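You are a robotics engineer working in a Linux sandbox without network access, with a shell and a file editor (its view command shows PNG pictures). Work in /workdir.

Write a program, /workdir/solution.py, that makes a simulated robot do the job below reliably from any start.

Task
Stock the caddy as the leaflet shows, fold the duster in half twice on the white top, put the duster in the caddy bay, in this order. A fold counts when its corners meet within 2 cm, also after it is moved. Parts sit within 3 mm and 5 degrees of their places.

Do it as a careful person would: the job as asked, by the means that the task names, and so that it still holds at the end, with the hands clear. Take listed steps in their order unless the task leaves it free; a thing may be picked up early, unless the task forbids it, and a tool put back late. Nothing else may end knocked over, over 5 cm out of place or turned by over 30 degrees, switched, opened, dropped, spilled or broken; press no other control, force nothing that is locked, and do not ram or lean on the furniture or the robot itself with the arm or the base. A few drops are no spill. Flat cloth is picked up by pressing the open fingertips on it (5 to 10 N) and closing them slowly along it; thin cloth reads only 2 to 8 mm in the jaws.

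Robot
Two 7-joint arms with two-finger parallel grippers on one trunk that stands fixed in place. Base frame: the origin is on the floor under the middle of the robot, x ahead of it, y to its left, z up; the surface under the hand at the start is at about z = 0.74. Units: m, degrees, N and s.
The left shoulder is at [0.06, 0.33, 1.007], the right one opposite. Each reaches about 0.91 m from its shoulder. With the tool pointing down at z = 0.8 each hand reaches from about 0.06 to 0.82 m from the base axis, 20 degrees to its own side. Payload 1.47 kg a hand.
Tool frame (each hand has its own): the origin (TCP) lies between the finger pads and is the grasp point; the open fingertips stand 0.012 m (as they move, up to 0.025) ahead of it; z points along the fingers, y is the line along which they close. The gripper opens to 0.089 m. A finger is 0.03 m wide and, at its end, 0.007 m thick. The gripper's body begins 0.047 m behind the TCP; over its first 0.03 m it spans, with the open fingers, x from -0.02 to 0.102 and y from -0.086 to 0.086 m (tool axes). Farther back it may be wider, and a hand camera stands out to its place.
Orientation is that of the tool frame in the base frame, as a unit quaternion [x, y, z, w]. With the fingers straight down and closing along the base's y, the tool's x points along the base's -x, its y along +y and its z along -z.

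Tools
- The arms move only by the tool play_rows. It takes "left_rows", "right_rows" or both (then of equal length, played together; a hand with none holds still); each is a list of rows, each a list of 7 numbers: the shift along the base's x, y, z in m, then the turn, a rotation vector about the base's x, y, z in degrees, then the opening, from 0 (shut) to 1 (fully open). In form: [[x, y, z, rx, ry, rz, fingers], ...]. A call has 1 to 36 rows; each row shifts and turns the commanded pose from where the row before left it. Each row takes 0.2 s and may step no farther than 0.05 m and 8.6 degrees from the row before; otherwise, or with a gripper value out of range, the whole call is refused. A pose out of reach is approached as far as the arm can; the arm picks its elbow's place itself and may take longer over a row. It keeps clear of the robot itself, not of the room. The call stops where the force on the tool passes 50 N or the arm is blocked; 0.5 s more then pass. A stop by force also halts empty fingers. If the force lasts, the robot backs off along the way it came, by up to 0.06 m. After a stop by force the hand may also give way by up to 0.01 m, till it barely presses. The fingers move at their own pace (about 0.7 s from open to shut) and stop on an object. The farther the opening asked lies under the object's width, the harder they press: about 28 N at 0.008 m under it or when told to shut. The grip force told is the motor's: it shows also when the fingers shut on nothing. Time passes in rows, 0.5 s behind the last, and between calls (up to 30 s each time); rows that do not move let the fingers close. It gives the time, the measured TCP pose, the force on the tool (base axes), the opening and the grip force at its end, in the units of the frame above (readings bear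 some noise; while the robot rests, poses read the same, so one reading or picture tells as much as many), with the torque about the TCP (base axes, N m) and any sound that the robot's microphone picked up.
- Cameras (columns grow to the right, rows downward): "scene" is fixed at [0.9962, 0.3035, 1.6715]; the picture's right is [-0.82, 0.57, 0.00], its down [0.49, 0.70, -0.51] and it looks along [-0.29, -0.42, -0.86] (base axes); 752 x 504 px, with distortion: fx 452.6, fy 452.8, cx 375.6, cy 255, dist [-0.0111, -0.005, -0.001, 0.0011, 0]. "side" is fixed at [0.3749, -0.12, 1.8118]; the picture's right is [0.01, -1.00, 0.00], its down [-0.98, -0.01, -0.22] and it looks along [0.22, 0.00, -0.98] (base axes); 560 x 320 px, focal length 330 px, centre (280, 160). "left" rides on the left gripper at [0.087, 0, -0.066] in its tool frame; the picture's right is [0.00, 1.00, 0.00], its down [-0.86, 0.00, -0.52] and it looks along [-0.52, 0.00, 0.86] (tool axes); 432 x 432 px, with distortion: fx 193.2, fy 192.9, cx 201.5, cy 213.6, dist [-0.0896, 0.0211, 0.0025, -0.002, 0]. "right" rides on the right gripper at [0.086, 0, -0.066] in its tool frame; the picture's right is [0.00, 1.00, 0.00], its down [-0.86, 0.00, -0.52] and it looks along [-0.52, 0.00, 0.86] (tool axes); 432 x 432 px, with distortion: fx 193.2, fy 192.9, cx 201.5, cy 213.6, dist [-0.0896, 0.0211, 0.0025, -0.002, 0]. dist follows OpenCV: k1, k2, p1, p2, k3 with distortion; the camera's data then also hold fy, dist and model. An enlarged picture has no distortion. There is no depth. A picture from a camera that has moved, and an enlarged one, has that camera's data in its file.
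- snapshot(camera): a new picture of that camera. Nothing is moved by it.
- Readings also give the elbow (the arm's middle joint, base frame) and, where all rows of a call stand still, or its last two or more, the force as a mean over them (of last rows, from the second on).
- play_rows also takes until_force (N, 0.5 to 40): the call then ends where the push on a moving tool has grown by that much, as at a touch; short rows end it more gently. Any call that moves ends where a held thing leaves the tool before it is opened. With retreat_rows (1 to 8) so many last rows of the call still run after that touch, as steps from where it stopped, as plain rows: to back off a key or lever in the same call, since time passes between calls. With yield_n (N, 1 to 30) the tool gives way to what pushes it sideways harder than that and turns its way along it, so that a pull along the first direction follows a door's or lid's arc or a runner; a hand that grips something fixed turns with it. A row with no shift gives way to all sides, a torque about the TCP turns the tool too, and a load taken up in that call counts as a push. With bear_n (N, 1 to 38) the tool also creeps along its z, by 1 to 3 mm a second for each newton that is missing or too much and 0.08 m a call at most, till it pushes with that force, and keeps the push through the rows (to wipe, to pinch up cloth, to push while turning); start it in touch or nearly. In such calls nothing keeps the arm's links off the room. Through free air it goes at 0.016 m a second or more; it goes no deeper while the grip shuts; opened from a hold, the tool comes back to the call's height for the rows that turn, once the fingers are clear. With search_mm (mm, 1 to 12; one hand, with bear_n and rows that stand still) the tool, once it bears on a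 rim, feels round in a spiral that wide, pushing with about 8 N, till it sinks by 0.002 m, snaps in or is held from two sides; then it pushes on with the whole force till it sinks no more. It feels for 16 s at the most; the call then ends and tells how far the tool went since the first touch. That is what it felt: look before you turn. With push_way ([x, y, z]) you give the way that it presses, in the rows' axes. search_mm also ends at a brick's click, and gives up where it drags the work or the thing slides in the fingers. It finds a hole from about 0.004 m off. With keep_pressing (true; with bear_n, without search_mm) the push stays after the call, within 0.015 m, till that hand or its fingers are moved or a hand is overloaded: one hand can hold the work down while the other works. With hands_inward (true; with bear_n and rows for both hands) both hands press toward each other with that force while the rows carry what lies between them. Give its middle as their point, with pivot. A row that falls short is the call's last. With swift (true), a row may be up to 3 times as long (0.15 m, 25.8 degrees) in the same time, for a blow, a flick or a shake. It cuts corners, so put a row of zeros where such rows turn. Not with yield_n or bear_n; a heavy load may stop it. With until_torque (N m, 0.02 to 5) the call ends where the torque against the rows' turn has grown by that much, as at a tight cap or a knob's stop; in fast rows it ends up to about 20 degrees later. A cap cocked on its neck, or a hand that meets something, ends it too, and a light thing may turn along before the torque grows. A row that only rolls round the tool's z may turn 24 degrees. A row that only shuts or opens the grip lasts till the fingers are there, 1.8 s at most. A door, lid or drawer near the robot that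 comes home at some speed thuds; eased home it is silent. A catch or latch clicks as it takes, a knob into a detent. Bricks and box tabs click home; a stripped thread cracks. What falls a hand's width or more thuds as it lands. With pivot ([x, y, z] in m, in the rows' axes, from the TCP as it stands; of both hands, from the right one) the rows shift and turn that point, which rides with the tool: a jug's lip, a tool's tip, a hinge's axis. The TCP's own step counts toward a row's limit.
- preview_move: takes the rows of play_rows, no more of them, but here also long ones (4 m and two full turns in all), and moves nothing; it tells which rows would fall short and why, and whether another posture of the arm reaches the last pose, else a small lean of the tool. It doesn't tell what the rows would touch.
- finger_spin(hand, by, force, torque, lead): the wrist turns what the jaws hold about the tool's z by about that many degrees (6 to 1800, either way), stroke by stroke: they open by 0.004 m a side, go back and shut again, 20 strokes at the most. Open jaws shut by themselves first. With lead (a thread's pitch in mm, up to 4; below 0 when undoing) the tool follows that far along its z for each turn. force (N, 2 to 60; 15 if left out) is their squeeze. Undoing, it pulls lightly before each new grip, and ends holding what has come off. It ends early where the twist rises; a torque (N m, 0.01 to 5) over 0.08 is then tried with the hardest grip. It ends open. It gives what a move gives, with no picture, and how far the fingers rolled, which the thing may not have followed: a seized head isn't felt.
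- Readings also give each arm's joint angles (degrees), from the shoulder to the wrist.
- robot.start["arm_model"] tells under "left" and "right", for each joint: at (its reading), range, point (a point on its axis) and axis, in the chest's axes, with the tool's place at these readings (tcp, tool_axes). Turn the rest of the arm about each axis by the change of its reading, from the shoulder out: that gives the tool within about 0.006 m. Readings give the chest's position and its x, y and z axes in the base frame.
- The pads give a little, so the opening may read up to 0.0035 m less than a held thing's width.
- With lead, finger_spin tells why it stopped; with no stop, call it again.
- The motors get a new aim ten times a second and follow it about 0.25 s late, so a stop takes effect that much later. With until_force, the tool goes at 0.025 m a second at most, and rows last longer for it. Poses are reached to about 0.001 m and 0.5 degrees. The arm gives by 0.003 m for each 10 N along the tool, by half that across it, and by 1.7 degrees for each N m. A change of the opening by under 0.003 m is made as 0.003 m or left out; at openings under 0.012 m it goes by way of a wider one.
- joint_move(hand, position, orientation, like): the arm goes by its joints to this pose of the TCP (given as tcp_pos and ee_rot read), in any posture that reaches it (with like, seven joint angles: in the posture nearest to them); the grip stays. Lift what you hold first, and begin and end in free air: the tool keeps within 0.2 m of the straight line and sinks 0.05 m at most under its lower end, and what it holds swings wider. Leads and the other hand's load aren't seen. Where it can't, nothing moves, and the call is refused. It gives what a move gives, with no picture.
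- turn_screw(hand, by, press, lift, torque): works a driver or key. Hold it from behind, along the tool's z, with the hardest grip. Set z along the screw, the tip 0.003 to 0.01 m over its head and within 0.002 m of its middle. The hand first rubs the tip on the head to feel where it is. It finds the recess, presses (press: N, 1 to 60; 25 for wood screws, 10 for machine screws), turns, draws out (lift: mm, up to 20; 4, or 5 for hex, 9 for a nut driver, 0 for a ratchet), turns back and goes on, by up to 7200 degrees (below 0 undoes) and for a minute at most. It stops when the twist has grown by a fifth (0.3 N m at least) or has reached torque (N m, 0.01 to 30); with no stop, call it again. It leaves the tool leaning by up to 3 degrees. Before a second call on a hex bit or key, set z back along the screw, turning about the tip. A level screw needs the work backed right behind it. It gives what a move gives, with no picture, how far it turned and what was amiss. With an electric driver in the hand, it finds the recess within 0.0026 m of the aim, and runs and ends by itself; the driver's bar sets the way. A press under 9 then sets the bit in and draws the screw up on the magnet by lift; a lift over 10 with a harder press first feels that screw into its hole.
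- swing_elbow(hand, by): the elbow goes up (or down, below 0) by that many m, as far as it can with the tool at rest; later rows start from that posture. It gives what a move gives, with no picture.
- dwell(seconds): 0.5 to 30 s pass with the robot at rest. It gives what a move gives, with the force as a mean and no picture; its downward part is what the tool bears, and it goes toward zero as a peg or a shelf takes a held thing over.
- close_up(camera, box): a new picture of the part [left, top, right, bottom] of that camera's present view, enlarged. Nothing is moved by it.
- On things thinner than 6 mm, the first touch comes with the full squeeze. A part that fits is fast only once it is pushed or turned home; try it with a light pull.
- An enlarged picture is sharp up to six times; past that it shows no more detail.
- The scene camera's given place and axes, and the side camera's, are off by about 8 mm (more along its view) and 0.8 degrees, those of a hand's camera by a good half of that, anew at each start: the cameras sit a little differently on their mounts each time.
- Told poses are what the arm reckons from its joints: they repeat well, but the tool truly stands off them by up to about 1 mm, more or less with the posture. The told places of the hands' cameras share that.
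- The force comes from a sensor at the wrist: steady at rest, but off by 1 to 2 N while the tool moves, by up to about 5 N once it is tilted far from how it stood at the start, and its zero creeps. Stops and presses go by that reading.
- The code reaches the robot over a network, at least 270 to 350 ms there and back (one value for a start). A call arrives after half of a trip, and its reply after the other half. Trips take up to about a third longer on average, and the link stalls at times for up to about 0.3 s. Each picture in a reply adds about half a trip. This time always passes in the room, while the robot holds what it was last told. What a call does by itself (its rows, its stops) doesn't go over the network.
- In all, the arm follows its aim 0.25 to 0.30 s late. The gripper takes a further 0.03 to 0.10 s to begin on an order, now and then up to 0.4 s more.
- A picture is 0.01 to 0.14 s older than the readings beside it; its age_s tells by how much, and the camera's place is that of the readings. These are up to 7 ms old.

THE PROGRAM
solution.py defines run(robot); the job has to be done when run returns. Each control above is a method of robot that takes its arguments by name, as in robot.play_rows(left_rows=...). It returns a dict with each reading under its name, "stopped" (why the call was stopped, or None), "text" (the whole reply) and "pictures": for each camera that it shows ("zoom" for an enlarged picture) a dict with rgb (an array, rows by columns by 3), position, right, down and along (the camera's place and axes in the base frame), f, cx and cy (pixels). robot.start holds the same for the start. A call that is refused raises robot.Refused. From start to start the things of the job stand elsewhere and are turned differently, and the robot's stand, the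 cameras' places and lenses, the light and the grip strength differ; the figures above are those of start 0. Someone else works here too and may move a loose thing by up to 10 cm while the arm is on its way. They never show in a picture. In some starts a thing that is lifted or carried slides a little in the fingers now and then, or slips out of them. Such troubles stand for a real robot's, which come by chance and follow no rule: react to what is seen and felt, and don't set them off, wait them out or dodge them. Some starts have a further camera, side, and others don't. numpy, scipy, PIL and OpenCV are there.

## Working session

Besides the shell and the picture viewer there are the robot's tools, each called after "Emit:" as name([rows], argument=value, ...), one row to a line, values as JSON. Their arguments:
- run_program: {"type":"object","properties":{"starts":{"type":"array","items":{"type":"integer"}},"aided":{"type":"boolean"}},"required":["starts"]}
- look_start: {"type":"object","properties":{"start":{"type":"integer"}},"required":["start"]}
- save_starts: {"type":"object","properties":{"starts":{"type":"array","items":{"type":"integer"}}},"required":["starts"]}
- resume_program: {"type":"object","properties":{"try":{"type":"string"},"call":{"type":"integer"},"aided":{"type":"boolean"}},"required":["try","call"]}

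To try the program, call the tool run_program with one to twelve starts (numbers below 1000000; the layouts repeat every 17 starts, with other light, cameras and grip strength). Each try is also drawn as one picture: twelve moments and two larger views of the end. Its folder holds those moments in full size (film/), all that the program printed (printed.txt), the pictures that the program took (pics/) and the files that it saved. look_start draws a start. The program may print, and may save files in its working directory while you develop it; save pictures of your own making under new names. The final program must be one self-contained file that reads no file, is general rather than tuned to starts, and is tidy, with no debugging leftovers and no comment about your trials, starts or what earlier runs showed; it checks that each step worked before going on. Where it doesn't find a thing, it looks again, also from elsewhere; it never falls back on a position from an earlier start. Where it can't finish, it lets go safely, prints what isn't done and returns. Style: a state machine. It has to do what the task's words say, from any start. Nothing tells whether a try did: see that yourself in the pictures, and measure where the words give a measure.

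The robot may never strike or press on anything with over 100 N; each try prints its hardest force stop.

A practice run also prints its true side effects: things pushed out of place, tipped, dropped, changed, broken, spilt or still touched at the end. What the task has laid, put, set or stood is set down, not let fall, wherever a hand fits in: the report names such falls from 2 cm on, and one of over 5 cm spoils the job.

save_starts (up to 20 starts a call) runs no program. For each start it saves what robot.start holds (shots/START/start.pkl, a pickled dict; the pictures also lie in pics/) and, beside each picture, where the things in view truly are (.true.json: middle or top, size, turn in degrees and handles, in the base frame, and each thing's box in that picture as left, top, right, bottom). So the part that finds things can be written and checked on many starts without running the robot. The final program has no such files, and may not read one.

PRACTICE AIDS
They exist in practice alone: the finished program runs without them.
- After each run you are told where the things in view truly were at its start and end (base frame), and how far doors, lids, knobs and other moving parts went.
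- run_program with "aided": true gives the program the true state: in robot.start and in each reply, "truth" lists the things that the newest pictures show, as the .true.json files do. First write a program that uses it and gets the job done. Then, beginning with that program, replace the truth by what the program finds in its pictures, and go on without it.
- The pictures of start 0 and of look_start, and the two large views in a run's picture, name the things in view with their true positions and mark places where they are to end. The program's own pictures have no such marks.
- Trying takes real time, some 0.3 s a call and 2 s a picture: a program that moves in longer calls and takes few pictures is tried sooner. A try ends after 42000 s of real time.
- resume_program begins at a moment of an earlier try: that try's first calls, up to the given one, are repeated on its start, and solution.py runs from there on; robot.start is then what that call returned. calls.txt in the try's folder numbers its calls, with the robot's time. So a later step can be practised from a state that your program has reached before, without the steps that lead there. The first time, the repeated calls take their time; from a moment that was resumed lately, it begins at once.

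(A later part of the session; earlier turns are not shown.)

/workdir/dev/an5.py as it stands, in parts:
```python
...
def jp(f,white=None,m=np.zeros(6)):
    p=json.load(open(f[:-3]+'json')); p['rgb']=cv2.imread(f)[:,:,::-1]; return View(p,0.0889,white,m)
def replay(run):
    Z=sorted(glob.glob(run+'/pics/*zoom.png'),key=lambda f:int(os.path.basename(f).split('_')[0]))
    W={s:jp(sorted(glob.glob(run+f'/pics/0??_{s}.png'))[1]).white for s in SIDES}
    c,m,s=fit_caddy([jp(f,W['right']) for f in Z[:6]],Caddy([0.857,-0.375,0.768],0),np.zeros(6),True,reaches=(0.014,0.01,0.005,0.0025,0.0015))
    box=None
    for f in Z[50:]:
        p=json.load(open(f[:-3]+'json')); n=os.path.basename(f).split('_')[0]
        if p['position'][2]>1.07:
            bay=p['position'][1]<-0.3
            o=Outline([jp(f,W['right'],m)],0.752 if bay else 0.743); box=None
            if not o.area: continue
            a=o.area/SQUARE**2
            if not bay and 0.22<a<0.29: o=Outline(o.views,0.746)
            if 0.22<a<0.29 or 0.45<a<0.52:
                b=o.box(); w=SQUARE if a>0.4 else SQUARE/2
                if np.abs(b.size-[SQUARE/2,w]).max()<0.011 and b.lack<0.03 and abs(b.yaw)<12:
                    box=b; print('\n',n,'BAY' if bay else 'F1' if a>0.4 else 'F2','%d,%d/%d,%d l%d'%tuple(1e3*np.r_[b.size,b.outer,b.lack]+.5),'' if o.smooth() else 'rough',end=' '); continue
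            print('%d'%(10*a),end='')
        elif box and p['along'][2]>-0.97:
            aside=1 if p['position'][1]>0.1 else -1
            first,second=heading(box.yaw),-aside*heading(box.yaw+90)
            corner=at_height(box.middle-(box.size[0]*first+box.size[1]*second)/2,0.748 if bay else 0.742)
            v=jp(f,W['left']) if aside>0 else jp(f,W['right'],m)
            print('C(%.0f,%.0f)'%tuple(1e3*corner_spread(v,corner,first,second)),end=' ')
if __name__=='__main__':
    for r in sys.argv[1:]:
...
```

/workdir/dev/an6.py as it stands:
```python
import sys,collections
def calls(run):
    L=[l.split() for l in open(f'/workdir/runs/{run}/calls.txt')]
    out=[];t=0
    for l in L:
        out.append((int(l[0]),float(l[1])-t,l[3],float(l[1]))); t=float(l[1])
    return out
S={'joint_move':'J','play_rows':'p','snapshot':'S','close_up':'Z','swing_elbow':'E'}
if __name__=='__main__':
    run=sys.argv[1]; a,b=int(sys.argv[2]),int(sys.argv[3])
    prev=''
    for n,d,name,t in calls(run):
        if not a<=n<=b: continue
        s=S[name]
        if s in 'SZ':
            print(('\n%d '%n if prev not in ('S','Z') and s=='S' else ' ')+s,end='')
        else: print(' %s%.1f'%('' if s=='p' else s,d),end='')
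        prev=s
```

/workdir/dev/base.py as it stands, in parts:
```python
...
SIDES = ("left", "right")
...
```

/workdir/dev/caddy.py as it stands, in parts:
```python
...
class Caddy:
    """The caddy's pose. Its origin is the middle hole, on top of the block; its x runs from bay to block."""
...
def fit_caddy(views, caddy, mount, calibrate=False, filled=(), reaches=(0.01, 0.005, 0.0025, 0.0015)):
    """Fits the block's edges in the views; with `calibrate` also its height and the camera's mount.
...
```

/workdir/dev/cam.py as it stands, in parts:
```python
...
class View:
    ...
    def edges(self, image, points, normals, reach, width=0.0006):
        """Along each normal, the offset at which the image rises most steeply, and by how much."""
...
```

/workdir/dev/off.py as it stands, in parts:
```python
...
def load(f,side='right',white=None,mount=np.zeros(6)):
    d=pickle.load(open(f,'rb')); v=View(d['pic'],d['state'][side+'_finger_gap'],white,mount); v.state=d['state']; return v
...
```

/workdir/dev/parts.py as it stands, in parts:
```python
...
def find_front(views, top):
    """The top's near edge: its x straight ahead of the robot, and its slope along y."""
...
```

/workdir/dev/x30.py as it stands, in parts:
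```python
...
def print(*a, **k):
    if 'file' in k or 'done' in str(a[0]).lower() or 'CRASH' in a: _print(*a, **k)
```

```bash
cd /workdir/dev; timeout 550 python3 an5.py 083_start114 083_start116 083_start117 083_start119 083_start120 083_start121 083_start122 083_start124 2>&1 | cut -c1-140
```

```text
== 083_start114 2133333752334332577
 433 F1 165,334/173,340 l4  C(5,6) C(3,2) 
 462 F2 172,166/177,169 l3  C(7,8) 
 468 F2 169,165/174,168 l3  567
 537 F1 166,331/175,336 l5  C(2,2) C(2,2) 
 566 F2 176,166/182,174 l8  
 568 F2 175,166/182,172 l7  46555222244536587
 768 F1 166,332/172,336 l5  C(1,11) C(1,5) 224444333336587
 948 F1 166,334/172,339 l6  C(1,12) C(4,3) 2322222223433332222333322202278
 1240 F1 167,332/175,339 l8  C(2,2) C(8,22) 8
 1285 F1 166,334/174,339 l3  C(3,9) C(3,2) 
 1313 F2 171,166/174,170 l3  C(6,11) 
 1319 F2 170,166/175,169 l3  
 1328 F2 159,166/162,168 l5  
 1349 BAY 169,168/179,173 l4  C(4,18) 
 1355 BAY 171,169/177,174 l5  2222344355332365875477
 1630 F1 166,334/173,338 l6  C(3,11) C(1,4) 224552765455888
 1853 F1 166,335/172,339 l4  C(2,1) C(5,6) 
 1880 F2 170,167/175,171 l3  C(3,2) 
 1886 F2 170,167/174,171 l3  
 1895 F2 157,166/162,168 l7  
 1917 BAY 164,169/169,174 l4  C(2,10) 
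== 083_start116 21344553577
 375 F1 166,332/172,336 l6  C(3,4) C(1,1) 
 404 F2 169,165/173,168 l3  C(7,8) 
 410 F2 167,165/172,168 l3  222224455587
 571 F1 165,330/173,336 l5  C(2,8) C(1,1) 
 600 F2 170,165/173,170 l3  C(2,7) 
 606 F2 170,165/173,170 l3  
 614 F2 163,165/166,168 l4  2
 638 BAY 162,169/169,174 l5  333333323333377
 793 F1 166,333/173,337 l7  C(2,4) C(3,8) 4444677
 932 F1 166,333/172,338 l4  C(0,8) C(6,4) 
 960 F2 167,166/175,171 l6  
 962 F2 164,166/176,172 l8  45524445487
 1116 F1 166,331/172,336 l7  C(7,6) C(2,14) 44333377
 1245 F1 165,332/173,336 l5  C(3,11) C(1,4) 
 1272 F2 169,164/174,168 l3  C(1,7) 
 1278 F2 169,163/173,166 l2  
 1286 F2 165,164/168,168 l6  
 1308 BAY 164,168/168,171 l3  C(4,2) 
== 083_start117 213443576422222221333332374277
 518 F1 165,336/172,342 l7  C(2,2) C(7,12) 
 547 F2 175,168/182,172 l10  
 549 F2 175,168/180,172 l11  467
 619 F1 165,336/173,340 l8  C(1,3) C(6,10) 
 647 F2 170,166/174,169 l3  C(3,2) 
 653 F2 169,165/174,168 l2  
 662 F2 163,165/168,170 l6  
 684 BAY 165,171/174,175 l4  C(4,16) 
 690 BAY 167,171/173,175 l5  122222222222235436535587
 951 F1 165,335/170,338 l8  C(4,7) C(1,2) 467
 1038 F1 165,334/172,339 l8  C(3,6) C(2,2) 433444333323543553443443554367
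 1387 F1 165,337/172,343 l7  C(3,3) C(4,24) 443654588
 1535 F1 166,336/172,341 l9  C(4,4) C(4,9) 
 1563 F2 169,165/173,169 l4  C(1,4) 
 1569 F2 169,165/174,168 l4  
 1578 F2 166,165/170,168 l4  
 1599 BAY 168,168/180,172 l3  C(5,12) 
== 083_start119 213654334333333333225534463243755653547544487
 715 F1 165,334/170,338 l5  C(3,28) 7
 758 F1 162,335/170,340 l10  C(1,1) C(1,2) 
 785 F2 169,165/175,168 l3  C(1,6) 
 792 F2 169,165/175,168 l3  
 801 F2 161,164/168,168 l6  
 822 BAY 169,169/185,173 l5  C(7,12) 
== 083_start120 2133347587
 384 F1 165,334/172,340 l4  C(1,4) C(1,2) 4553332333322222222222333333323333343333332334346565254343377
 976 F1 166,331/173,336 l6  C(4,8) C(2,4) 
 1003 F2 171,165/175,168 l4  C(8,9) 
 1009 F2 167,164/172,168 l3  22333333332222333332222332233223322222332332433675244354267
 1567 F1 165,333/172,339 l6  C(1,2) C(4,14) 433367
 1684 F1 166,335/171,340 l7  C(1,0) C(4,15) 44333348577
 1844 F1 166,335/172,342 l9  C(2,16) 334787
 1957 F1 165,335/173,342 l9  C(4,5) C(0,11) 
 1985 F2 169,165/174,169 l3  C(3,8) 
 1991 F2 169,165/173,169 l3  
 2000 F2 162,164/168,168 l4  
 2021 BAY 174,168/180,174 l5  C(8,12) 
== 083_start121 2155454444336575222243444222236643333222234424444355542222222233313233222211113975333254477
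 1092 F1 165,332/175,338 l6  C(6,18) 7
 1134 F1 166,333/172,344 l9  C(3,2) C(2,6) 
 1152 F1 165,332/172,342 l8  C(3,2) C(2,6) 
 1170 F1 165,333/172,342 l9  C(3,2) C(2,6) 
 1189 F1 165,333/172,344 l9  43333333245522223333333375388
 1459 F1 165,334/174,338 l7  C(5,5) C(3,10) 4334552322222222223323333267
 1736 F1 166,332/175,341 l7  C(7,14) C(8,6) 4433333332375854543655678
 2035 F1 165,335/173,341 l5  C(7,6) C(3,12) 467
 2121 F1 165,336/171,340 l5  C(6,6) C(2,13) 
 2148 F2 170,165/172,168 l5  C(10,10) 
 2154 F2 168,164/172,170 l4  3546545435587
 2328 F1 165,335/172,340 l7  C(4,16) 44333322223333354354822333325525577535425465333334465367
 2892 F1 165,332/173,337 l5  C(4,10) C(2,2) 32467
 2989 F1 165,333/174,338 l5  C(3,8) C(1,2) 
 3016 F2 170,167/173,172 l2  C(4,10) 
 3022 F2 170,166/173,170 l2  
 3031 F2 165,167/168,170 l4  
 3049 F2 166,167/168,172 l3  
 3059 F2 163,168/168,172 l4  
 3081 BAY 166,169/175,174 l4  C(1,20) 
 3087 BAY 167,170/173,175 l4  2222367
 3174 F1 166,335/173,341 l5  C(4,3) C(6,11) 
 3201 F2 169,166/173,170 l2  C(3,6) 
 3207 F2 170,166/174,170 l2  
 3216 F2 163,166/168,168 l3  
 3238 BAY 171,169/180,173 l4  C(7,12) 
== 083_start122 21333334422222221377
 507 F1 166,331/172,336 l5  C(2,7) C(2,3) 
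 535 F2 170,166/174,169 l3  C(5,8) 
 542 F2 170,166/174,170 l2  
 551 F2 165,165/168,170 l2  
 570 F2 166,166/170,170 l3  
 589 F2 165,165/168,170 l2  
 591 F2 163,165/168,170 l3  22213443222222222333335753443765433344367
 1030 F1 166,334/172,340 l5  C(2,2) C(3,8) 4333334443333333335587
 1269 F1 167,333/174,338 l7  C(4,8) C(1,3) 
 1297 F2 172,166/178,169 l5  C(12,12) 
 1303 F2 170,166/175,172 l4  4443395466332333344423333467
 1575 F1 166,334/172,338 l7  C(3,13) C(9,16) 
 1603 F2 173,172/178,182 l8  
 1605 F2 171,171/176,182 l9  114443255643577
 1794 F1 166,333/174,340 l6  C(4,10) C(2,2) 
 1821 F2 177,167/184,172 l9  
 1823 F2 174,166/180,172 l7  22113778
 1943 F1 166,333/173,338 l5  C(4,14) C(5,5) 
 1970 F2 170,165/175,169 l3  C(4,18) 
 1976 F2 168,165/173,169 l3  323333222233335444265333353367
 2279 F1 165,332/171,338 l7  C(2,1) C(5,12) 467
 2365 F1 165,334/172,338 l8  C(1,1) C(4,12) 
 2392 F2 170,166/172,172 l4  C(7,11) 
 2398 F2 169,166/172,174 l4  
 2407 F2 165,167/168,170 l7  
 2425 F2 166,166/168,170 l5  
 2448 BAY 163,169/169,175 l6  C(4,15) 
== 083_start124 21377422333432222222223335564222222222222333324444222111112222243443455444487
 887 F1 166,334/172,340 l5  C(4,10) C(3,5) 433355433558854543333752333223334422221111243477
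 1406 F1 166,332/174,336 l5  C(5,10) C(2,3) 
 1434 F2 172,165/178,168 l5  
 1436 F2 171,165/178,168 l6  468
 1504 F1 166,333/171,337 l5  C(3,7) C(1,0) 
 1531 F2 170,166/174,170 l3  C(4,9) 
 1537 F2 169,166/174,169 l2  
 1546 F2 162,165/166,168 l4  
 1568 BAY 167,169/174,174 l7  C(1,17) 
 1574 BAY 166,170/174,174 l6  33334787
 1682 F1 167,334/173,342 l5  C(2,17) 8
 1724 F1 166,334/173,340 l5  C(1,0) C(5,17) 44544477
 1851 F1 166,332/174,336 l4  C(3,7) C(4,4) 
 1879 F2 169,166/174,171 l3  C(11,12) 
 1885 F2 168,165/172,170 l2  333333332222456557
 2120 F1 167,333/174,338 l6  C(3,2) C(4,5) 
 2147 F2 169,167/173,172 l4  C(4,7) 
 2153 F2 169,166/173,171 l3  
 2162 F2 163,165/168,170 l3  
 2184 BAY 167,170/177,172 l4  C(8,12) 
```

```bash
cd /workdir/dev; python3 - <<'E'
from an6 import *
import glob,os,re
for r in sorted(glob.glob('/workdir/runs/08[03]_*')):
    C=calls(os.path.basename(r)); s=''.join(S[c[2]] for c in C)
    main=[C[m.start()][0] for m in re.finditer(r'(?<!S)SppppppppJpZ',s)]
    print(os.path.basename(r),'main trails',main)
# catalogue of call patterns that follow a pinch
import collections
pat=collections.defaultdict(list)
for r in sorted(glob.glob('/workdir/runs/08[03]_*')):
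    C=calls(os.path.basename(r)); s=''.join(S[c[2]] for c in C)
    for m in re.finditer(r'S+[^SZ]*Z',s):
        if m.start()>20: pat[m.group()].append((os.path.basename(r)[-3:],C[m.start()][0]))
for k,v in sorted(pat.items(),key=lambda kv:-len(kv[1])): print(len(v),k,v if len(v)<9 else '')
E
```

```text
080_start102 main trails []
080_start103 main trails []
080_start104 main trails []
080_start105 main trails []
080_start106 main trails []
080_start107 main trails []
080_start108 main trails []
080_start109 main trails []
080_start110 main trails [1188, 1681]
080_start111 main trails []
080_start112 main trails []
080_start113 main trails []
083_start114 main trails [1279]
083_start115 main trails []
083_start116 main trails []
083_start117 main trails [655]
083_start118 main trails []
083_start119 main trails []
083_start120 main trails [949]
083_start121 main trails []
083_start122 main trails [1536, 1902]
083_start123 main trails []
083_start124 main trails []
083_start125 main trails []
374 SpppppppZ 
236 SpppppppppppJJpZ 
206 SSpppppppppppJJpZ 
96 SSpppppppppJJpZ 
53 SSppppppppppppJJpZ 
26 SppppppZ 
20 SSppppppJJppJppJpZ 
8 SSppppppppppppppppJJpZ [('109', 735), ('109', 1681), ('110', 1438), ('114', 818), ('120', 274), ('120', 364), ('121', 2632), ('124', 1934)]
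7 SppppppppppppZ [('108', 246), ('109', 1583), ('110', 983), ('117', 326), ('117', 362), ('122', 1383), ('124', 1133)]
7 SppppppppJpZ [('110', 1188), ('110', 1681), ('114', 1279), ('117', 655), ('120', 949), ('122', 1536), ('122', 1902)]
6 SppppppppZ [('109', 1389), ('109', 1819), ('109', 1958), ('114', 1023), ('121', 1430), ('122', 2094)]
6 SpppppZ [('109', 2109), ('110', 1153), ('110', 1969), ('110', 1977), ('116', 547), ('116', 1203)]
4 SpppppppppJppJpZ [('109', 1237), ('117', 629), ('120', 505), ('120', 1140)]
4 SppppppppppppppppJJpZ [('110', 1060), ('121', 362), ('122', 393), ('122', 899)]
3 SSpppppppppJJppJppJpZ [('114', 887), ('121', 1660), ('122', 967)]
3 SppJppJpZ [('121', 1067), ('121', 1085), ('121', 1103)]
1 SSppppppppppppJppppJpZ [('106', 244)]
1 SppppppppJppppJpZ [('110', 1475)]
1 SSpppppppJppppJpZ [('116', 239)]
1 SpppppppppppppppppZ [('117', 785)]
1 SpppppppJppJpZ [('121', 661)]
1 SSppppppppppJppppJpZ [('121', 2420)]
1 SpppppppppppJppppJpZ [('122', 608)]
1 SSppppppppppppJppZ [('123', 372)]
1 SppppppppppppppppJppppJpZ [('124', 1821)]
```

```bash
cd /workdir/dev; cat > an7.py <<'E'
import sys,glob,os,json,cv2,numpy as np
rows=[]
for spec in sys.argv[1:]:
    run,a,b=spec.split(':'); ims=[]
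    for f in sorted(glob.glob(f'/workdir/runs/{run}/pics/*.png'),key=lambda f:int(os.path.basename(f).split('_')[0])):
        n=int(os.path.basename(f).split('_')[0])
        if int(a)<=n<=int(b):
            p=json.load(open(f[:-3]+'json')); print(run,os.path.basename(f),p['position'],p['along'])
            im=cv2.resize(cv2.imread(f),(216,216),interpolation=cv2.INTER_AREA); cv2.putText(im,os.path.basename(f)[:-4],(2,14),0,0.45,(0,0,255),1); ims.append(im)
    ims=(ims+[np.zeros((216,216,3),np.uint8)]*7)[:7]; rows.append(np.hstack(ims))
cv2.imwrite('/tmp/m.png',np.vstack(rows))
E
python3 an7.py 083_start114:1355:1380 083_start122:1606:1634 083_start122:1980:2005
```

```text
083_start114 1355_zoom.png [0.6986, -0.3712, 1.0805] [-0.0214, 0.0009, -0.9998]
083_start114 1357_right.png [0.7764, -0.3929, 0.9095] [-0.4468, -0.2577, -0.8568]
083_start114 1368_zoom.png [0.5425, 0.0802, 1.0797] [-0.0215, -0.002, -0.9998]
083_start114 1370_zoom.png [0.652, 0.1415, 1.0804] [-0.0206, 0.0023, -0.9998]
083_start114 1372_zoom.png [0.4921, -0.0794, 1.0808] [-0.0188, -0.0014, -0.9998]
083_start114 1374_zoom.png [0.7518, -0.0634, 1.0803] [-0.0189, -0.0019, -0.9998]
083_start114 1378_left.png [0.7239, 0.15, 0.8877] [0.3663, -0.6371, -0.6781]
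083_start122 1609_left.png [0.6475, 0.1242, 0.9092] [-0.002, -0.5112, -0.8595]
083_start122 1619_right.png [0.7163, -0.037, 0.9084] [-0.3638, 0.367, -0.8562]
083_start122 1630_zoom.png [0.5475, 0.0793, 1.0785] [-0.0232, 0.0024, -0.9997]
083_start122 1632_zoom.png [0.7147, 0.0846, 1.0808] [-0.0167, 0.0002, -0.9999]
083_start122 1989_right.png [0.596, -0.183, 0.9086] [-0.2562, 0.4442, -0.8585]
083_start122 2000_zoom.png [0.5473, 0.0782, 1.0791] [-0.0199, 0.0009, -0.9998]
083_start122 2002_zoom.png [0.7446, 0.0449, 1.08] [-0.0163, -0.0016, -0.9999]
083_start122 2005_left.png [0.6448, -0.0171, 0.9115] [-0.4493, -0.2538, -0.8566]
```

View /tmp/m.png

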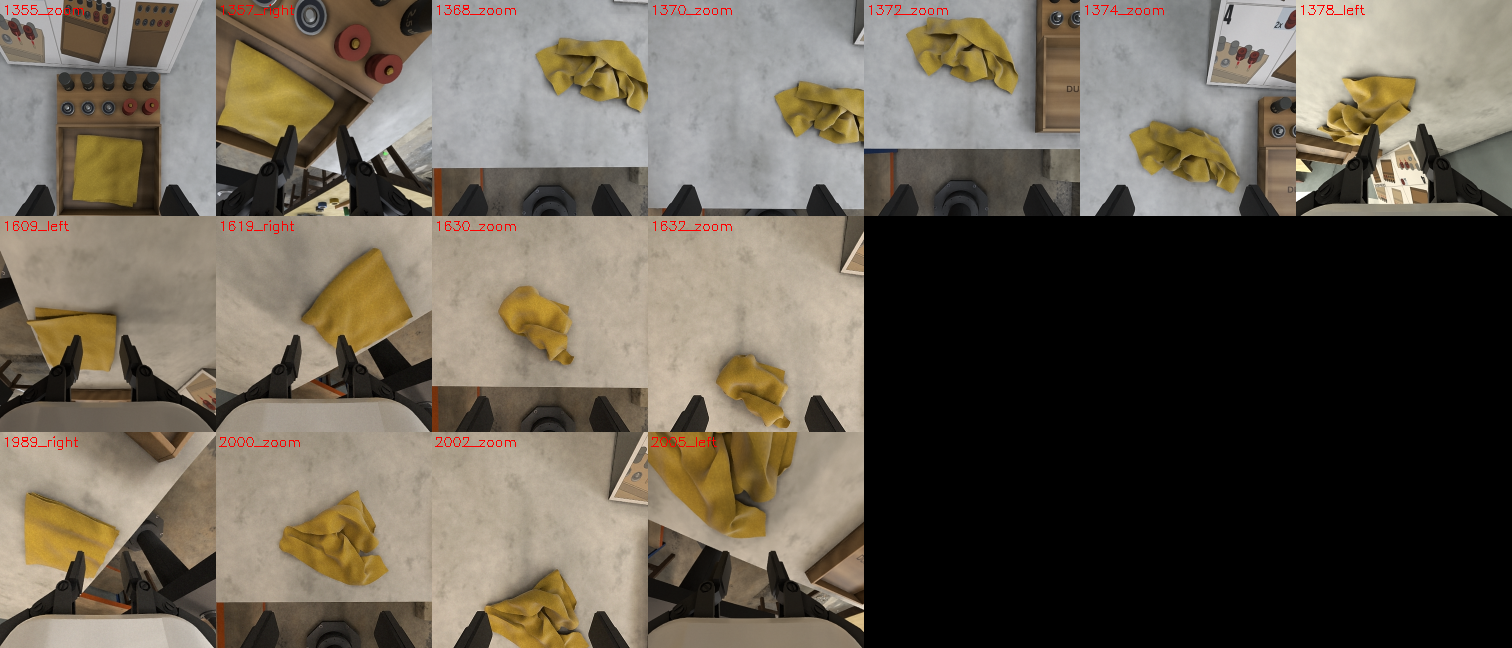

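```bash
cd /workdir/dev; python3 - <<'E'
from an6 import *
for run,end in (('083_start114',183),('083_start122',289),('083_start125',200)):
    print('\n==',run); C=calls(run)[:end]; s=''.join(S[c[2]] for c in C)
    for i,(n,d,name,t) in enumerate(C):
        c=S[name]
        if s[i:i+2]=='ZZ': print('\n%d t%.0f'%(n,t),end='')
        print(' '+c if c in 'SZ' else ' %s%.1f'%('' if c=='p' else c,d),end='')
E
echo; python3 an6.py 083_start122 486 540; python3 an6.py 083_start122 2309 2400; python3 an6.py 083_start121 2900 3010
```

```text
== 083_start114
 J4.0 1.3 S J2.2 J3.8 1.2 S 4.2 Z 2.4 Z 1.6 Z 3.5 Z 2.4 Z 2.4 Z 3.4 Z 2.2 Z 1.9 Z 6.7 Z 2.4 1.3 Z 2.4 2.3 3.8
34 t60 Z Z 2.0 2.5 1.5 2.1 3.6 Z 3.3 1.3 Z 2.4 2.1 4.9 1.0
49 t88 Z Z 1.9 2.3 2.5 1.9 1.5 3.2 Z 3.3 1.1 Z 2.3 2.5 4.1
64 t116 Z Z 1.8 2.6 1.4 1.3 3.3 Z 2.4 1.1 Z 2.4 1.9 5.5 1.2
79 t142 Z Z 1.8 2.3 1.7 1.3 3.3 Z 3.2 1.1 Z 2.4 2.3 4.7 1.2
94 t169 Z Z 1.8 2.4 1.5 1.3 3.5 Z 2.3 1.1 Z 3.6 2.3 4.3
108 t194 Z Z 1.8 1.6 2.5 1.5 1.4 3.2 Z 2.4 1.1 Z 4.3 2.1 5.1
123 t223 Z Z 2.5 2.2 1.6 1.4 3.4 Z 3.2 1.2 Z 3.5 2.3 4.9
137 t251 Z Z 1.8 2.2 1.5 1.3 3.2 Z 2.4 1.1 Z 3.4 2.9 5.6
151 t277 Z Z 1.8 1.7 2.5 2.6 1.5 1.3 2.9 Z 3.2 1.2 Z 3.4 1.9 5.3
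167 t308 Z Z 1.8 2.8 1.5 2.1 1.8 Z 2.6 Z 4.9 Z 3.0 Z J4.1 2.5 S
== 083_start122
 J4.0 1.4 S J2.0 J4.1 1.3 S 4.1 Z 2.4 Z 2.4 Z 2.7 Z 3.0 Z 1.8 Z 2.7 Z 2.1 Z 2.7 Z 6.9 Z 3.4 1.9 Z 2.5 1.9 2.5 1.0
35 t62 Z Z 1.8 2.4 1.5 1.4 2.7 Z 3.2 1.3 Z 2.3 2.1 4.5
49 t86 Z Z 1.9 2.5 2.2 1.4 3.1 Z 2.6 1.3 Z 2.3 2.3 4.6 1.6 2.6 Z 2.8 Z 2.8 Z 2.6 Z 4.9 Z 2.5 1.2 Z 2.6 2.1 2.4 1.5 1.1 1.8 Z 2.2 Z 2.0 Z 1.9 Z 6.1 Z 3.0 Z 1.3 Z 2.8 1.1 Z 3.3 1.9 4.7 1.3 1.7 1.4 1.5 2.4 Z 2.0 Z 2.0 Z 5.6 Z 3.1 1.1 Z 2.3 1.8 4.4 1.1
121 t213 Z Z 1.8 1.6 2.4 2.0 1.4 2.4 Z 2.4 Z 1.2 Z 2.8 1.2 Z 3.4 2.2 3.5 3.7 1.3 1.6 1.4 1.5 2.5 2.1 Z 2.8 Z 2.7 Z 5.9 Z 2.6 1.3 Z 2.3 2.6 6.3 1.2
161 t287 Z Z 1.8 2.6 1.5 1.3 3.7 Z 2.3 Z 1.4 Z 2.7 1.3 Z 3.5 1.8 3.2 4.4 1.1 1.6 1.5 1.6 2.4 2.1 Z 2.9 Z 2.7 Z 5.6 Z 2.6 1.1 Z 2.4 3.2 6.9
199 t360 Z Z 1.9 1.6 2.5 1.3 2.5 1.9 1.3 3.1 Z 2.4 1.1 Z 3.9 2.4 3.9
216 t391 Z Z 1.8 2.2 1.5 2.1 2.9 Z 3.3 1.0 Z 3.6 2.2 3.8
230 t417 Z Z 1.8 2.3 1.4 1.4 3.0 Z 2.3 1.2 Z 3.6 2.3 4.8
244 t443 Z Z 1.8 2.3 1.5 2.2 3.0 Z 3.2 1.2 Z 3.4 1.8 5.5 1.0
259 t472 Z Z 1.7 2.8 1.4 1.5 2.9 Z 2.3 1.9 Z 3.4 3.2 4.5
273 t499 Z Z 1.7 2.8 1.7 1.2 1.8 Z 2.4 Z 4.7 Z 3.0 Z J4.1 3.3 S
== 083_start125
 J3.9 1.4 S J2.5 J3.8 1.4 S 4.2 Z 2.5 Z 1.8 Z 2.8 Z 2.4 Z 2.5 Z 2.8 Z 3.0 Z 2.8 Z 6.2 Z 2.7 1.2 Z 2.4 2.2 5.1
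34 t64 Z Z 2.0 2.5 1.5 1.3 2.7 2.1 J1.7 1.4 Z 2.7 J1.9 2.1 1.2 Z 2.4 2.4 4.3
53 t98 Z Z 1.8 1.8 2.5 1.8 2.7 2.0 1.3 3.2 Z 3.2 1.3 Z 2.4 1.9 4.0
70 t129 Z Z 1.9 2.6 1.5 1.4 3.6 Z 3.3 1.3 Z 2.4 2.1 5.1 1.2
85 t158 Z Z 1.9 2.6 1.5 1.4 3.9 1.3 J1.8 2.3 Z 2.7 J1.3 1.4 1.1 Z 2.5 1.9 5.2
104 t192 Z Z 2.1 1.6 2.5 2.0 1.6 3.3 Z 2.5 1.3 Z 3.8 2.5 4.0
119 t221 Z Z 1.9 2.3 1.5 1.5 2.2 Z 2.6 1.2 Z 3.7 1.9 4.5
133 t246 Z Z 2.5 2.4 1.5 2.2 3.3 Z 3.4 1.3 Z 3.6 2.4 5.1
147 t276 Z Z 1.9 2.3 1.5 1.3 3.8 Z 3.4 1.3 Z 3.5 1.9 1.7 1.7 2.7 Z 2.9 Z 2.3 Z 2.7 Z 5.3 Z 2.6 1.3 Z 3.5 2.9 4.1
178 t335 Z Z 2.5 2.9 1.5 1.5 3.4 Z 2.6 1.1 Z 3.5 1.9 6.5 1.2
193 t366 Z Z 1.7 2.8 1.7 2.1 2.5 Z

486 S 1.8 1.5 2.0 1.7 1.0 2.5 Z J2.8 1.6 J3.0 J3.2 2.3 1.9 1.4 1.2 1.6 2.0 1.7 2.1 J4.1 1.6 2.1 J3.4 2.7 Z J2.5 J2.2 2.0 J3.1 J3.1 2.3 2.6 1.4 1.3 1.5 2.1 1.7 2.2 J3.5 1.7 2.0 J3.7 2.6 Z 1.6 Z J2.9 J2.9 3.4
536 S 3.9 1.6 3.4 1.8
2309 S 1.9 1.5 2.1 1.5 1.1 2.4 Z J2.8 1.6 J3.0 J3.1 2.9 1.8 1.5 1.3 1.6 2.0 1.6 2.1 J3.6 1.9 2.0 J4.3 2.7 Z J2.5 J2.3 1.6 J3.2 J3.1 2.1 2.7 1.3 1.3 2.0 2.1 17.2 4.4 4.9 E1.6 4.5 2.1 2.9 J3.5 J3.6 1.7 Z J2.3 4.6 Z J3.3 1.9 2.1 J1.9 1.7 2.2 J1.8 J1.7 J1.8 3.9 2.9
2902 S S 1.9 1.7 8.1 1.9 2.3 2.0 3.8 3.1 8.1 4.3 2.3 2.1 J3.4 J3.0 2.7 Z J2.5 4.5 Z J3.9 2.3 Z 2.8
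2927 S 1.8 1.5 2.1 1.5 1.0 1.9 Z J2.8 1.5 J3.1 J3.0 2.1 1.9 1.3 1.2 1.5 2.0 1.7 2.0 J3.4 1.7 2.1 J3.5 2.7 Z J2.3 2.2
2955 S 1.9 1.5 1.2 1.5 1.1 1.7 Z J2.9 1.3 J3.1 J3.0 2.1 1.7 1.3 1.2 1.3 1.2 2.9 4.3 4.9 E1.7 4.7 6.9 2.7 J3.8 J3.1 1.8 Z J2.4 4.7 Z J3.5 2.2 Z J3.2 4.1
2992 S 4.1 1.5 3.2 1.9 4.7 6.0 2.8 Z 3.1 2.1 J2.4 1.1 Z 1.9 Z 2.0 Z J3.6
```

```bash
cd /workdir/dev; python3 - <<'E'
from an6 import *
import glob,os,re,numpy as np
pat=collections.defaultdict(list)
for r in sorted(glob.glob('/workdir/runs/08[03]_*')):
    C=calls(os.path.basename(r)); s=''.join(S[c[2]] for c in C)
    for m in re.finditer(r'S+([^SZ]*)Z',s):
        if m.start()>20: pat[m.group(1)].append((os.path.basename(r)[-3:],C[m.start()][0],[c[1] for c in C[m.start(1):m.end(1)]]))
for k,v in pat.items():
    if len(v)<20: continue
    D=np.array([x[2] for x in v]); lo,hi=np.percentile(D,[3,97],axis=0)
    print(k,len(v),np.median(D,0).round(1))
    for (r,n,d) in v:
        d=np.array(d); bad=np.flatnonzero((d<lo-0.45)|((d>hi+1.0)&(hi<7)))
        if len(bad): print('   ',r,n,{int(b):round(float(d[b]),1) for b in bad})
E
```

```text
ppppppp 374 [4.5 1.5 7.8 1.9 5.7 5.9 3.6]
    121 2466 {2: 2.6}
pppppppppppJJp 442 [3.9 1.5 7.7 1.9 1.6 3.5 2.  3.3 4.7 2.6 2.2 2.8 3.3 3.3]
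    105 237 {5: 1.7}
    114 214 {5: 1.9}
    116 273 {5: 2.3}
    116 458 {5: 2.1, 6: 5.7, 7: 5.8}
    116 673 {5: 1.9}
    119 405 {5: 1.3, 6: 4.1}
    121 2098 {5: 2.0, 6: 4.6, 7: 5.8}
    122 1604 {5: 2.1, 6: 4.1}
    122 2010 {5: 1.8, 6: 5.1}
    124 394 {5: 2.0}
    124 541 {6: 6.2}
    125 240 {5: 1.9}
pppppppppJJp 96 [2.  1.5 3.7 1.9 3.3 4.7 4.4 2.5 2.5 3.2 3.4 3.1]
ppppppJJppJppJp 20 [2.3 1.9 3.3 1.9 3.2 2.1 2.3 2.9 1.8 2.1 1.3 1.7 2.1 1.3 3.1]
ppppppppppppJJp 53 [2.  1.8 3.4 1.9 2.3 2.1 7.9 3.1 8.1 4.4 2.8 2.3 3.5 3.1 2.7]
    105 1520 {10: 7.0}
    110 1374 {10: 8.0}
pppppp 26 [1.9 1.5 2.1 1.5 1.1 1.8]
    121 2955 {2: 1.2}
```

```bash
cd /workdir/dev; cat off.py; cat > an8.py <<'E'
from an5 import *
def setup(run):
    Z=sorted(glob.glob(run+'/pics/*zoom.png'),key=lambda f:int(os.path.basename(f).split('_')[0]))
    W={s:jp(sorted(glob.glob(run+f'/pics/0??_{s}.png'))[1]).white for s in SIDES}
    V=[jp(f,W['right']) for f in Z[:6]]
    c,m,s=fit_caddy(V,Caddy([0.857,-0.375,0.768],0),np.zeros(6),True,reaches=(0.014,0.01,0.005,0.0025,0.0015))
    return Z,W,c,m
if __name__=='__main__':
  for run in sorted(glob.glob('/workdir/runs/08[03]_*')):
    Z,W,c,m=setup(run); top=c.origin[2]-Caddy.BLOCK
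    V=[jp(f,W['right'],m) for f in Z[6:9]]
    fr=find_front(V,top)
    out=[]
    ys=np.linspace(-0.25,0.25,60); P=np.column_stack([0*ys+0.495,ys,0*ys+top]); N=np.tile([1.,0,0],(60,1))
    later=[f for f in Z[50:] if abs(json.load(open(f[:-3]+'json'))['position'][0]-0.545)<0.01 and json.load(open(f[:-3]+'json'))['position'][2]>1.07][:1]
    for v in V+[jp(f,W['right'],m) for f in later]:
        o,r=v.edges(v.light,P,N,0.008,0.0015); ok=r>0.1
        out.append((int(ok.sum()),round(float(np.median(o[ok]))*1e3,1) if ok.any() else None))
    print(run[-3:],round(top,4),np.round(fr,4),out)
E
python3 an8.py
```

```text
import sys,pickle,glob,os,json
for _f in ['base','cam','caddy','parts','cloth']:
    if os.path.exists(f'/workdir/dev/{_f}.py'): exec(open(f'/workdir/dev/{_f}.py').read())
sys.path.insert(0,'/workdir/dev')
from mont import mont
np.set_printoptions(precision=4, suppress=True, linewidth=200)
def load(f,side='right',white=None,mount=np.zeros(6)):
    d=pickle.load(open(f,'rb')); v=View(d['pic'],d['state'][side+'_finger_gap'],white,mount); v.state=d['state']; return v
def grid(im,x0,y0,res,step,sx=1,sy=1):
    im=im.copy()
    for k in range(-200,200):
        u=int(round((k*step-x0)*sx/res)); v=int(round((k*step-y0)*sy/res))
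        if 0<=u<im.shape[1]:
            im[:,u]=im[:,u]*0.6+np.array([0,255,255])*0.4; cv2.putText(im,'%g'%round(k*step*1000),(u+2,10),0,0.35,(255,0,0),1)
        if 0<=v<im.shape[0]:
            im[v]=im[v]*0.6+np.array([0,255,255])*0.4; cv2.putText(im,'%g'%round(k*step*1000),(2,v-2),0,0.35,(255,0,0),1)
    return im
def gray(a,lo,hi): return cv2.cvtColor(np.clip((a-lo)/(hi-lo)*255,0,255).astype(np.uint8),cv2.COLOR_GRAY2BGR)
def pic(run,n):
    d=(glob.glob(f'/workdir/runs/{run}')+glob.glob(f'/workdir/runs/{run}*'))[0]
    p=pickle.load(open(f'{d}/c/{n:03d}.pkl','rb')); p['rgb']=cv2.imread(f'{d}/c/{n:03d}.png')[:,:,::-1]
    m=pickle.load(open(f'{d}/c/m{n:03d}.pkl','rb')) if os.path.exists(f'{d}/c/m{n:03d}.pkl') else dict(gap=0.089,white=None,mount=np.zeros(6))
    v=View(p,m['gap'],m['white'],m['mount']); v.meta=m; return v
def note(*a): pass
102 0.7401 [0.496 0.   ] [(20, -1.0), (29, -0.5), (49, -0.7), (50, 0.0)]
103 0.7397 [0.494 0.   ] [(21, -0.2), (30, -0.4), (49, 0.2), (50, -0.7)]
104 0.7396 [0.494 0.   ] [(22, -0.4), (29, -0.4), (46, -0.3), (50, -0.1)]
105 0.7399 [0.494 0.   ] [(23, 0.7), (30, 1.2), (48, 0.6), (50, 1.5)]
106 0.7395 [0.494 0.   ] [(22, 0.8), (31, 1.0), (42, 1.1), (50, 0.0)]
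107 0.7397 [0.496 0.   ] [(21, -0.1), (28, 0.0), (49, -0.4)]
108 0.7405 [0.498 0.01 ] [(21, 1.9), (28, 2.4), (40, 1.5), (50, 1.9)]
109 0.7389 [0.496 0.   ] [(21, 1.5), (29, 1.4), (49, 1.4), (50, 2.5)]
110 0.7396 [0.496 0.01 ] [(21, 1.7), (29, 1.1), (49, 1.4), (50, 0.1)]
111 0.7404 [0.494 0.   ] [(23, -0.6), (30, -0.3), (48, -0.2), (50, -0.4)]
112 0.7399 [0.494 0.   ] [(20, -0.2), (29, -0.3), (48, -0.1), (50, -0.8)]
113 0.7404 [0.494 0.   ] [(21, 1.2), (31, 1.3), (48, 1.0), (50, 1.0)]
114 0.7402 [0.492 0.   ] [(22, -0.9), (30, -1.1), (49, -0.6), (50, -0.9)]
115 0.7398 [0.494 0.   ] [(21, 0.8), (28, 0.7), (42, 0.9), (50, 0.8)]
116 0.7386 [0.498 0.   ] [(22, 1.7), (29, 1.9), (45, 1.8), (50, 0.8)]
117 0.7402 [0.494 0.01 ] [(21, -1.5), (30, -1.3), (48, -1.1), (50, -1.1)]
118 0.7402 [0.494 0.   ] [(22, 1.0), (32, 1.1), (48, 1.4), (50, 1.2)]
119 0.74 [0.494 0.   ] [(20, -0.6), (31, -0.1), (41, -0.4), (50, -0.4)]
120 0.74 [0.494 0.   ] [(21, 0.7), (30, 0.9), (49, 1.3), (50, 0.6)]
121 0.7401 [0.496 0.01 ] [(21, 0.5), (31, 0.3), (48, 0.8), (50, -0.7)]
122 0.7394 [0.498 0.   ] [(20, 1.1), (29, 1.2), (49, 1.0), (50, 0.7)]
123 0.7394 [0.496 0.01 ] [(22, 0.8), (30, 0.8), (49, 1.0), (50, -0.7)]
124 0.7395 [0.494 0.   ] [(21, -1.6), (29, -1.2), (41, -1.5), (50, -0.7)]
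125 0.7392 [0.494 0.   ] [(21, -0.7), (30, -1.0), (44, -0.8), (50, -1.1)]
```

```bash
cd /workdir/dev; cat res.py r1.py go; sed -n 499,503p ../runs/083_start122/calls.txt
```

```text
def resumed(robot, start=3):
    class R: pass
    old = isinstance(start, int)
    R.start = pickle.load(open(f'/workdir/shots/{start}/start.pkl' if old else f'/workdir/runs/{start}/start.pkl', 'rb'))
    rig = Rig(R); rig.robot = robot; rig.state.update(robot.start)
    for s in SIDES: rig.asked[s] = rig.gap(s) if rig.gap(s) > 0.015 else 0.0
    b = Bench(rig)
    d = f'/workdir/runs/041_start{start}' if old else f'/workdir/runs/{start}'
    m = [x for x in (pickle.load(open(f, 'rb')) for f in sorted(glob.glob(d + '/c/m*.pkl'))[-6:]) if x['side'] == 'right'][-1]
    rig.mount['right'], rig.white['right'] = m['mount'], m['white']
    b.caddy = Caddy([0.857, -0.375, 0.768], 0.0); b.front = (0.5, 0.0)
    b.seated = {(k, i) for k in KINDS for i in k.seats}
    DBG['cloth'] = True; DBG['truth'] = robot.start.get('truth'); DBG['call'] = DBG.get('first', 188)
    return rig, b
import glob
def own():
    return np.array(duster()['own_corners'])
def pinch(rig, side, xy, yaw, lean=0, gap=0.05, top=0.74):
    ax = tool_axes(yaw, lean)
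    rig.travel(side, at_height(xy, top + 0.10), ax, gap, 0.93)
    rig.go(side, (at_height(xy, top + 0.04),))
    rig.go(side, (at_height(xy, top + 0.005),), until_force=4)
    rig.go(side, (None, None, 0.0), least=8, bear_n=6)
def side_look(rig, side, target, yaw, dist=0.4, lean=110):
    rig.travel(side, *aim_pose(np.array(target), dist, yaw, lean), None, 0.95)
    return rig.look(side)
def fwd(axes, deg): return turn([0, -deg, 0]) @ axes
def touch_tcp(xy, ax, gap, top=0.74):
    tip = tip_length(gap)
    lean = abs(ax[2, 0])
    off = ax @ [-0.014 * np.sign(ax[2, 0]) * min(1, lean / 0.2), 0, tip]
    return at_height(xy, top) - off
def pinch2(rig, gap=0.04, rows=6, force=6, **spots):
    goal = {s: (touch_tcp(xy, ax, gap), ax) for s, (xy, ax) in spots.items()}
    for s, (p, ax) in goal.items():
        rig.travel(s, p + 0.07 * UP, ax, gap, 0.93)
    for s, (p, ax) in goal.items():
        rig.go(s, (p + 0.012 * UP,))
        rig.go(s, (p - 0.01 * UP,), until_force=4)
        rig.go(s, (None, None, 0.0), least=rows, bear_n=force, push_way=[0, 0, -1])
        rig.grip(s, 0.0)
        rig.go(s, (rig.pos(s) + 0.006 * UP,))
def top_view(rig, b, side='right', at=(0.67, 0.0)):
    rig.travel(side, *eye_pose([at[0] - 0.03, at[1], 1.08], 0), FULL_GAP, 0.95); rig.look(side, around([at[0], at[1], 0.74], 0.27))
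def pinch3(rig, side, corner, along, across, ax, gap=0.028, inset=0.008, depth=0.016, rows=5, force=6):
    """closes along `along` (pointing into the cloth); inner finger stays."""
    lean = abs(ax[2, 0]) > 0.05
    mid = corner + (inset + gap / 2) * along + across * (depth - (0.006 if lean else 0.015))
    p = touch_tcp(mid, ax, gap)
    rig.travel(side, p + 0.07 * UP, ax, gap, 0.93)
    rig.go(side, (p + 0.012 * UP,))
    rig.go(side, (p - 0.01 * UP,), until_force=4)
    rig.go(side, (rig.pos(side) + along * gap / 2, None, 0.0), least=rows, bear_n=force, push_way=[0, 0, -1])
    rig.go(side, (rig.pos(side) + 0.008 * UP,), settle=2)
def dirs(i, j, k):
    c = own(); return c[i], unit(at_height(c[j] - c[i], 0)), unit(at_height(c[k] - c[i], 0))
def pinch4(rig, side, corner, along, across, ax, gap=0.036, inset=0.005, depth=0.022, force=6, keep=0.5):
    lean = abs(ax[2, 0]) > 0.05
    mid = corner + (inset + gap / 2) * along + across * (depth - (0.006 if lean else 0.015))
    p = touch_tcp(mid, ax, gap)
    rig.travel(side, p + 0.07 * UP, ax, gap, 0.93)
    rig.go(side, (p + 0.012 * UP,))
    rig.go(side, (p - 0.01 * UP,), until_force=4)
    rig.go(side, (rig.pos(side) + along * (gap - 0.013) * keep, None, 0.013), least=3, bear_n=force, push_way=[0, 0, -1])
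    rig.go(side, (None, None, 0.0), bear_n=force, push_way=[0, 0, -1])
    rig.go(side, (rig.pos(side) + 0.008 * UP,))
def both(rig, y, *way, mid=0.03, **kw):
    return rig.move(left=[([x, mid + y, z], fwd(tool_axes(90, 0), l)) for x, z, l in way], right=[([x, mid - y, z], fwd(tool_axes(-90, 0), l)) for x, z, l in way], **kw)
def pinch5(rig, gap=0.044, force=8, **spots):
    goal = {s: (touch_tcp(xy, ax, gap), ax) for s, (xy, ax) in spots.items()}
    for s, (p, ax) in goal.items():
        rig.travel(s, p + 0.07 * UP, ax, gap, 0.93)
    rig.move(**{s: [(p + 0.008 * UP, ax)] for s, (p, ax) in goal.items()}, speed=0.1)
    rig.move(**{s: [(None,)] for s in goal}, least=3, bear_n=force, push_way=[0, 0, -1])
    rig.move(**{s: [(None, None, 0.0)] for s in goal}, least=5, bear_n=force, push_way=[0, 0, -1])
    rig.move(**{s: [(rig.pos(s) + 0.008 * UP,)] for s in goal}, settle=2)
def pair(mid, psi, half, lean=0, sl=0, sr=0):
    e = heading(psi + 90); F = turn(-lean * e); mid = np.array(mid, float)
    return (mid + half * e, F @ tool_axes(psi + 90, sl)), (mid - half * e, F @ tool_axes(psi - 90, sr))
def duo(rig, *poses, **kw):
    return rig.move(left=[p[0] for p in poses], right=[p[1] for p in poses], **kw)
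def release(rig, gap=0.04, sides=SIDES):
    rig.move(**{s: [(None, None, gap)] for s in sides}, least=4)
    rig.move(**{s: [(rig.pos(s) + 0.08 * UP,)] for s in sides})
def tips(mid, psi, half, lean=0, sl=0, sr=0):
    return tuple((p - 0.022 * a[:, 2], a) for p, a in pair(mid, psi, half, lean, sl, sr))
def gaps(rig, tag, psi=0, cam='scene'):
    rig.call('snapshot', camera=cam); c = own(); B = np.array([heading(psi), heading(psi + 90), UP])
    note('GAP', tag, np.round(1e3 * B @ (c[0] - c[1])).astype(int), np.round(1e3 * B @ (c[3] - c[2])).astype(int), np.round(c.mean(0), 3), round(1e3 * math.dist(c[0], c[3])), round(1e3 * math.dist(c[1], c[2])))
def prev(rig, tag, **goal):
    rows = {s + '_rows': [[*map(float, p - rig.pos(s)), *map(float, turn_between(rig.axes(s), a)), 0.5]] for s, (p, a) in goal.items()}
    try: t = rig.robot.preview_move(**rows)['text']
    except Exception as e: t = 'REF ' + str(e)
    DBG['call'] += 1
    note('PREV', tag, t[:230].replace('\n', ' '))
def four(rig, tag, cam='scene', box=None):
    rig.call('close_up', camera=cam, box=box) if box else rig.call('snapshot', camera=cam)
    c = own(); m = c.mean(0)
    note('FOUR', tag, np.round(m, 3), np.round(1e3 * (c - m)).astype(int).tolist(), 'max', round(1e3 * max(math.dist(a, b) for a in c for b in c)), duster()['lies_open'])
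def back_off(rig, sides=SIDES, gap=0.02):
    rig.move(**{s: [(None, None, gap)] for s in sides}, least=3)
    rig.move(**{s: [(rig.pos(s) - 0.06 * rig.axes(s)[:, 2],), (rig.pos(s) - 0.06 * rig.axes(s)[:, 2] + 0.06 * UP,)] for s in sides}, speed=0.08)

_note = note
def note(*a):
    if a and a[0] in ('hanging', 'over bay', 'outline', 'tail', 'towed', 'took') and DBG.get('truth'):
        rig = DBG['rig']
        if a[0] in ('hanging', 'over bay'):
            rig.call('snapshot', camera='scene')
        elif a[0] in ('towed', 'took'):
            rig.look('right', around([0.56, 0.05, 0.75], 0.09))
        d = duster()
        if d:
            c = np.array(d['own_corners']); D = sorted(round(1e3 * math.dist(p, q)) for p, q in itertools.combinations(c, 2))
            a = a + ('TRUE', D) + (np.round(1e3 * (c - [0.4965, 0, 0.74])).astype(int).tolist(),)
    _note(*a)
_init = Folder.__init__
def init(self, bench):
    _init(self, bench); self.dice = np.random.default_rng(int(bench.rig.lens['right']['rgb'].sum()) + int(bench.rig.state['time_s']))
Folder.__init__ = init
import random
def variant(name, values):
    v = random.SystemRandom().choice(values); note('VARIANT', name, v); return v
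_cm = Job.corners_meet
def corners_meet(self, *a):
    ok = _cm(self, *a); note('VERDICT', self.state.name, ok)
    return ok
Job.corners_meet = corners_meet
_check_fold = Job.check_fold
def check_fold(self):
    self.open_out = lambda outline: outline
    try: nxt = _check_fold(self)
    finally: del self.open_out
    if nxt is State.STOW: note('F2 ACCEPT'); return nxt
    note('F2 REJECT')
    if AGAIN and duster():
        c = own()
        if max(math.dist(a, b) for a in c for b in c) < 0.035:
            self.corners_meet(nxt.box(), (-1,), 0.002, 42, (0.006, 0.013))
            return State.STOW
    return self.open_out(nxt)
Job.check_fold = check_fold
_check_bay = Job.check_bay
def check_bay(self):
    nxt = _check_bay(self)
    if nxt is State.DONE:
        note('SUCCESS'); print('in bay', self.rig.state['time_s'])
        if AGAIN and self.openings < self.OPENINGS - 3: self.lays = 9; return State.OPEN_OUT
    return nxt
Job.check_bay = check_bay
_check_stock = Job.check_stock
def check_stock(self):
    nxt = _check_stock(self)
    return State.DONE if nxt is State.OPEN_OUT and AGAIN < 0 else nxt
Job.check_stock = check_stock
def run(robot):
    import glob
    job = Job.__new__(Job)
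    if robot.start.get('time_s', 0) > 1:
        start, first, state = RESUME
        DBG['first'] = first
        rig, b = resumed(robot, start); DBG['cloth'] = False; DBG['rig'] = rig
        b.front = (0.4965, 0.0)
        job.rig, job.bench, job.stocker, job.folder = rig, b, Stocker(b), Folder(b)
        job.state = State[state]; job.setbacks = job.openings = job.repeats = job.lays = 0; job.by_edge = False
    else:
        pickle.dump(dict(robot.start), open('start.pkl', 'wb'))
        job = Job(robot)
    job.OPENINGS = LIMIT
    try:
        job.run()
    except Exception:
        note(traceback.format_exc()); print('CRASH')
#!/bin/bash
# go start call STATE limit
cd /workdir/dev; echo "RESUME = ($1, $2, '$3'); LIMIT = ${4:-8}; AGAIN = ${5:-0}" > r0.py
./mk base.py cam.py caddy.py parts.py rig.py stock.py cloth.py fold.py main.py dbg.py res.py r0.py r1.py
499 1095.8 s play_rows
500 1097.2 s play_rows
501 1098.4 s play_rows
502 1100.0 s play_rows
503 1102.0 s play_rows
```

```bash
cd /workdir; rm -rf dev_bak83; cp -r dev dev_bak83; cat > solution.py <<'E'
def run(robot):
    print(robot.start["text"])
E
```

```text
(no output)
```

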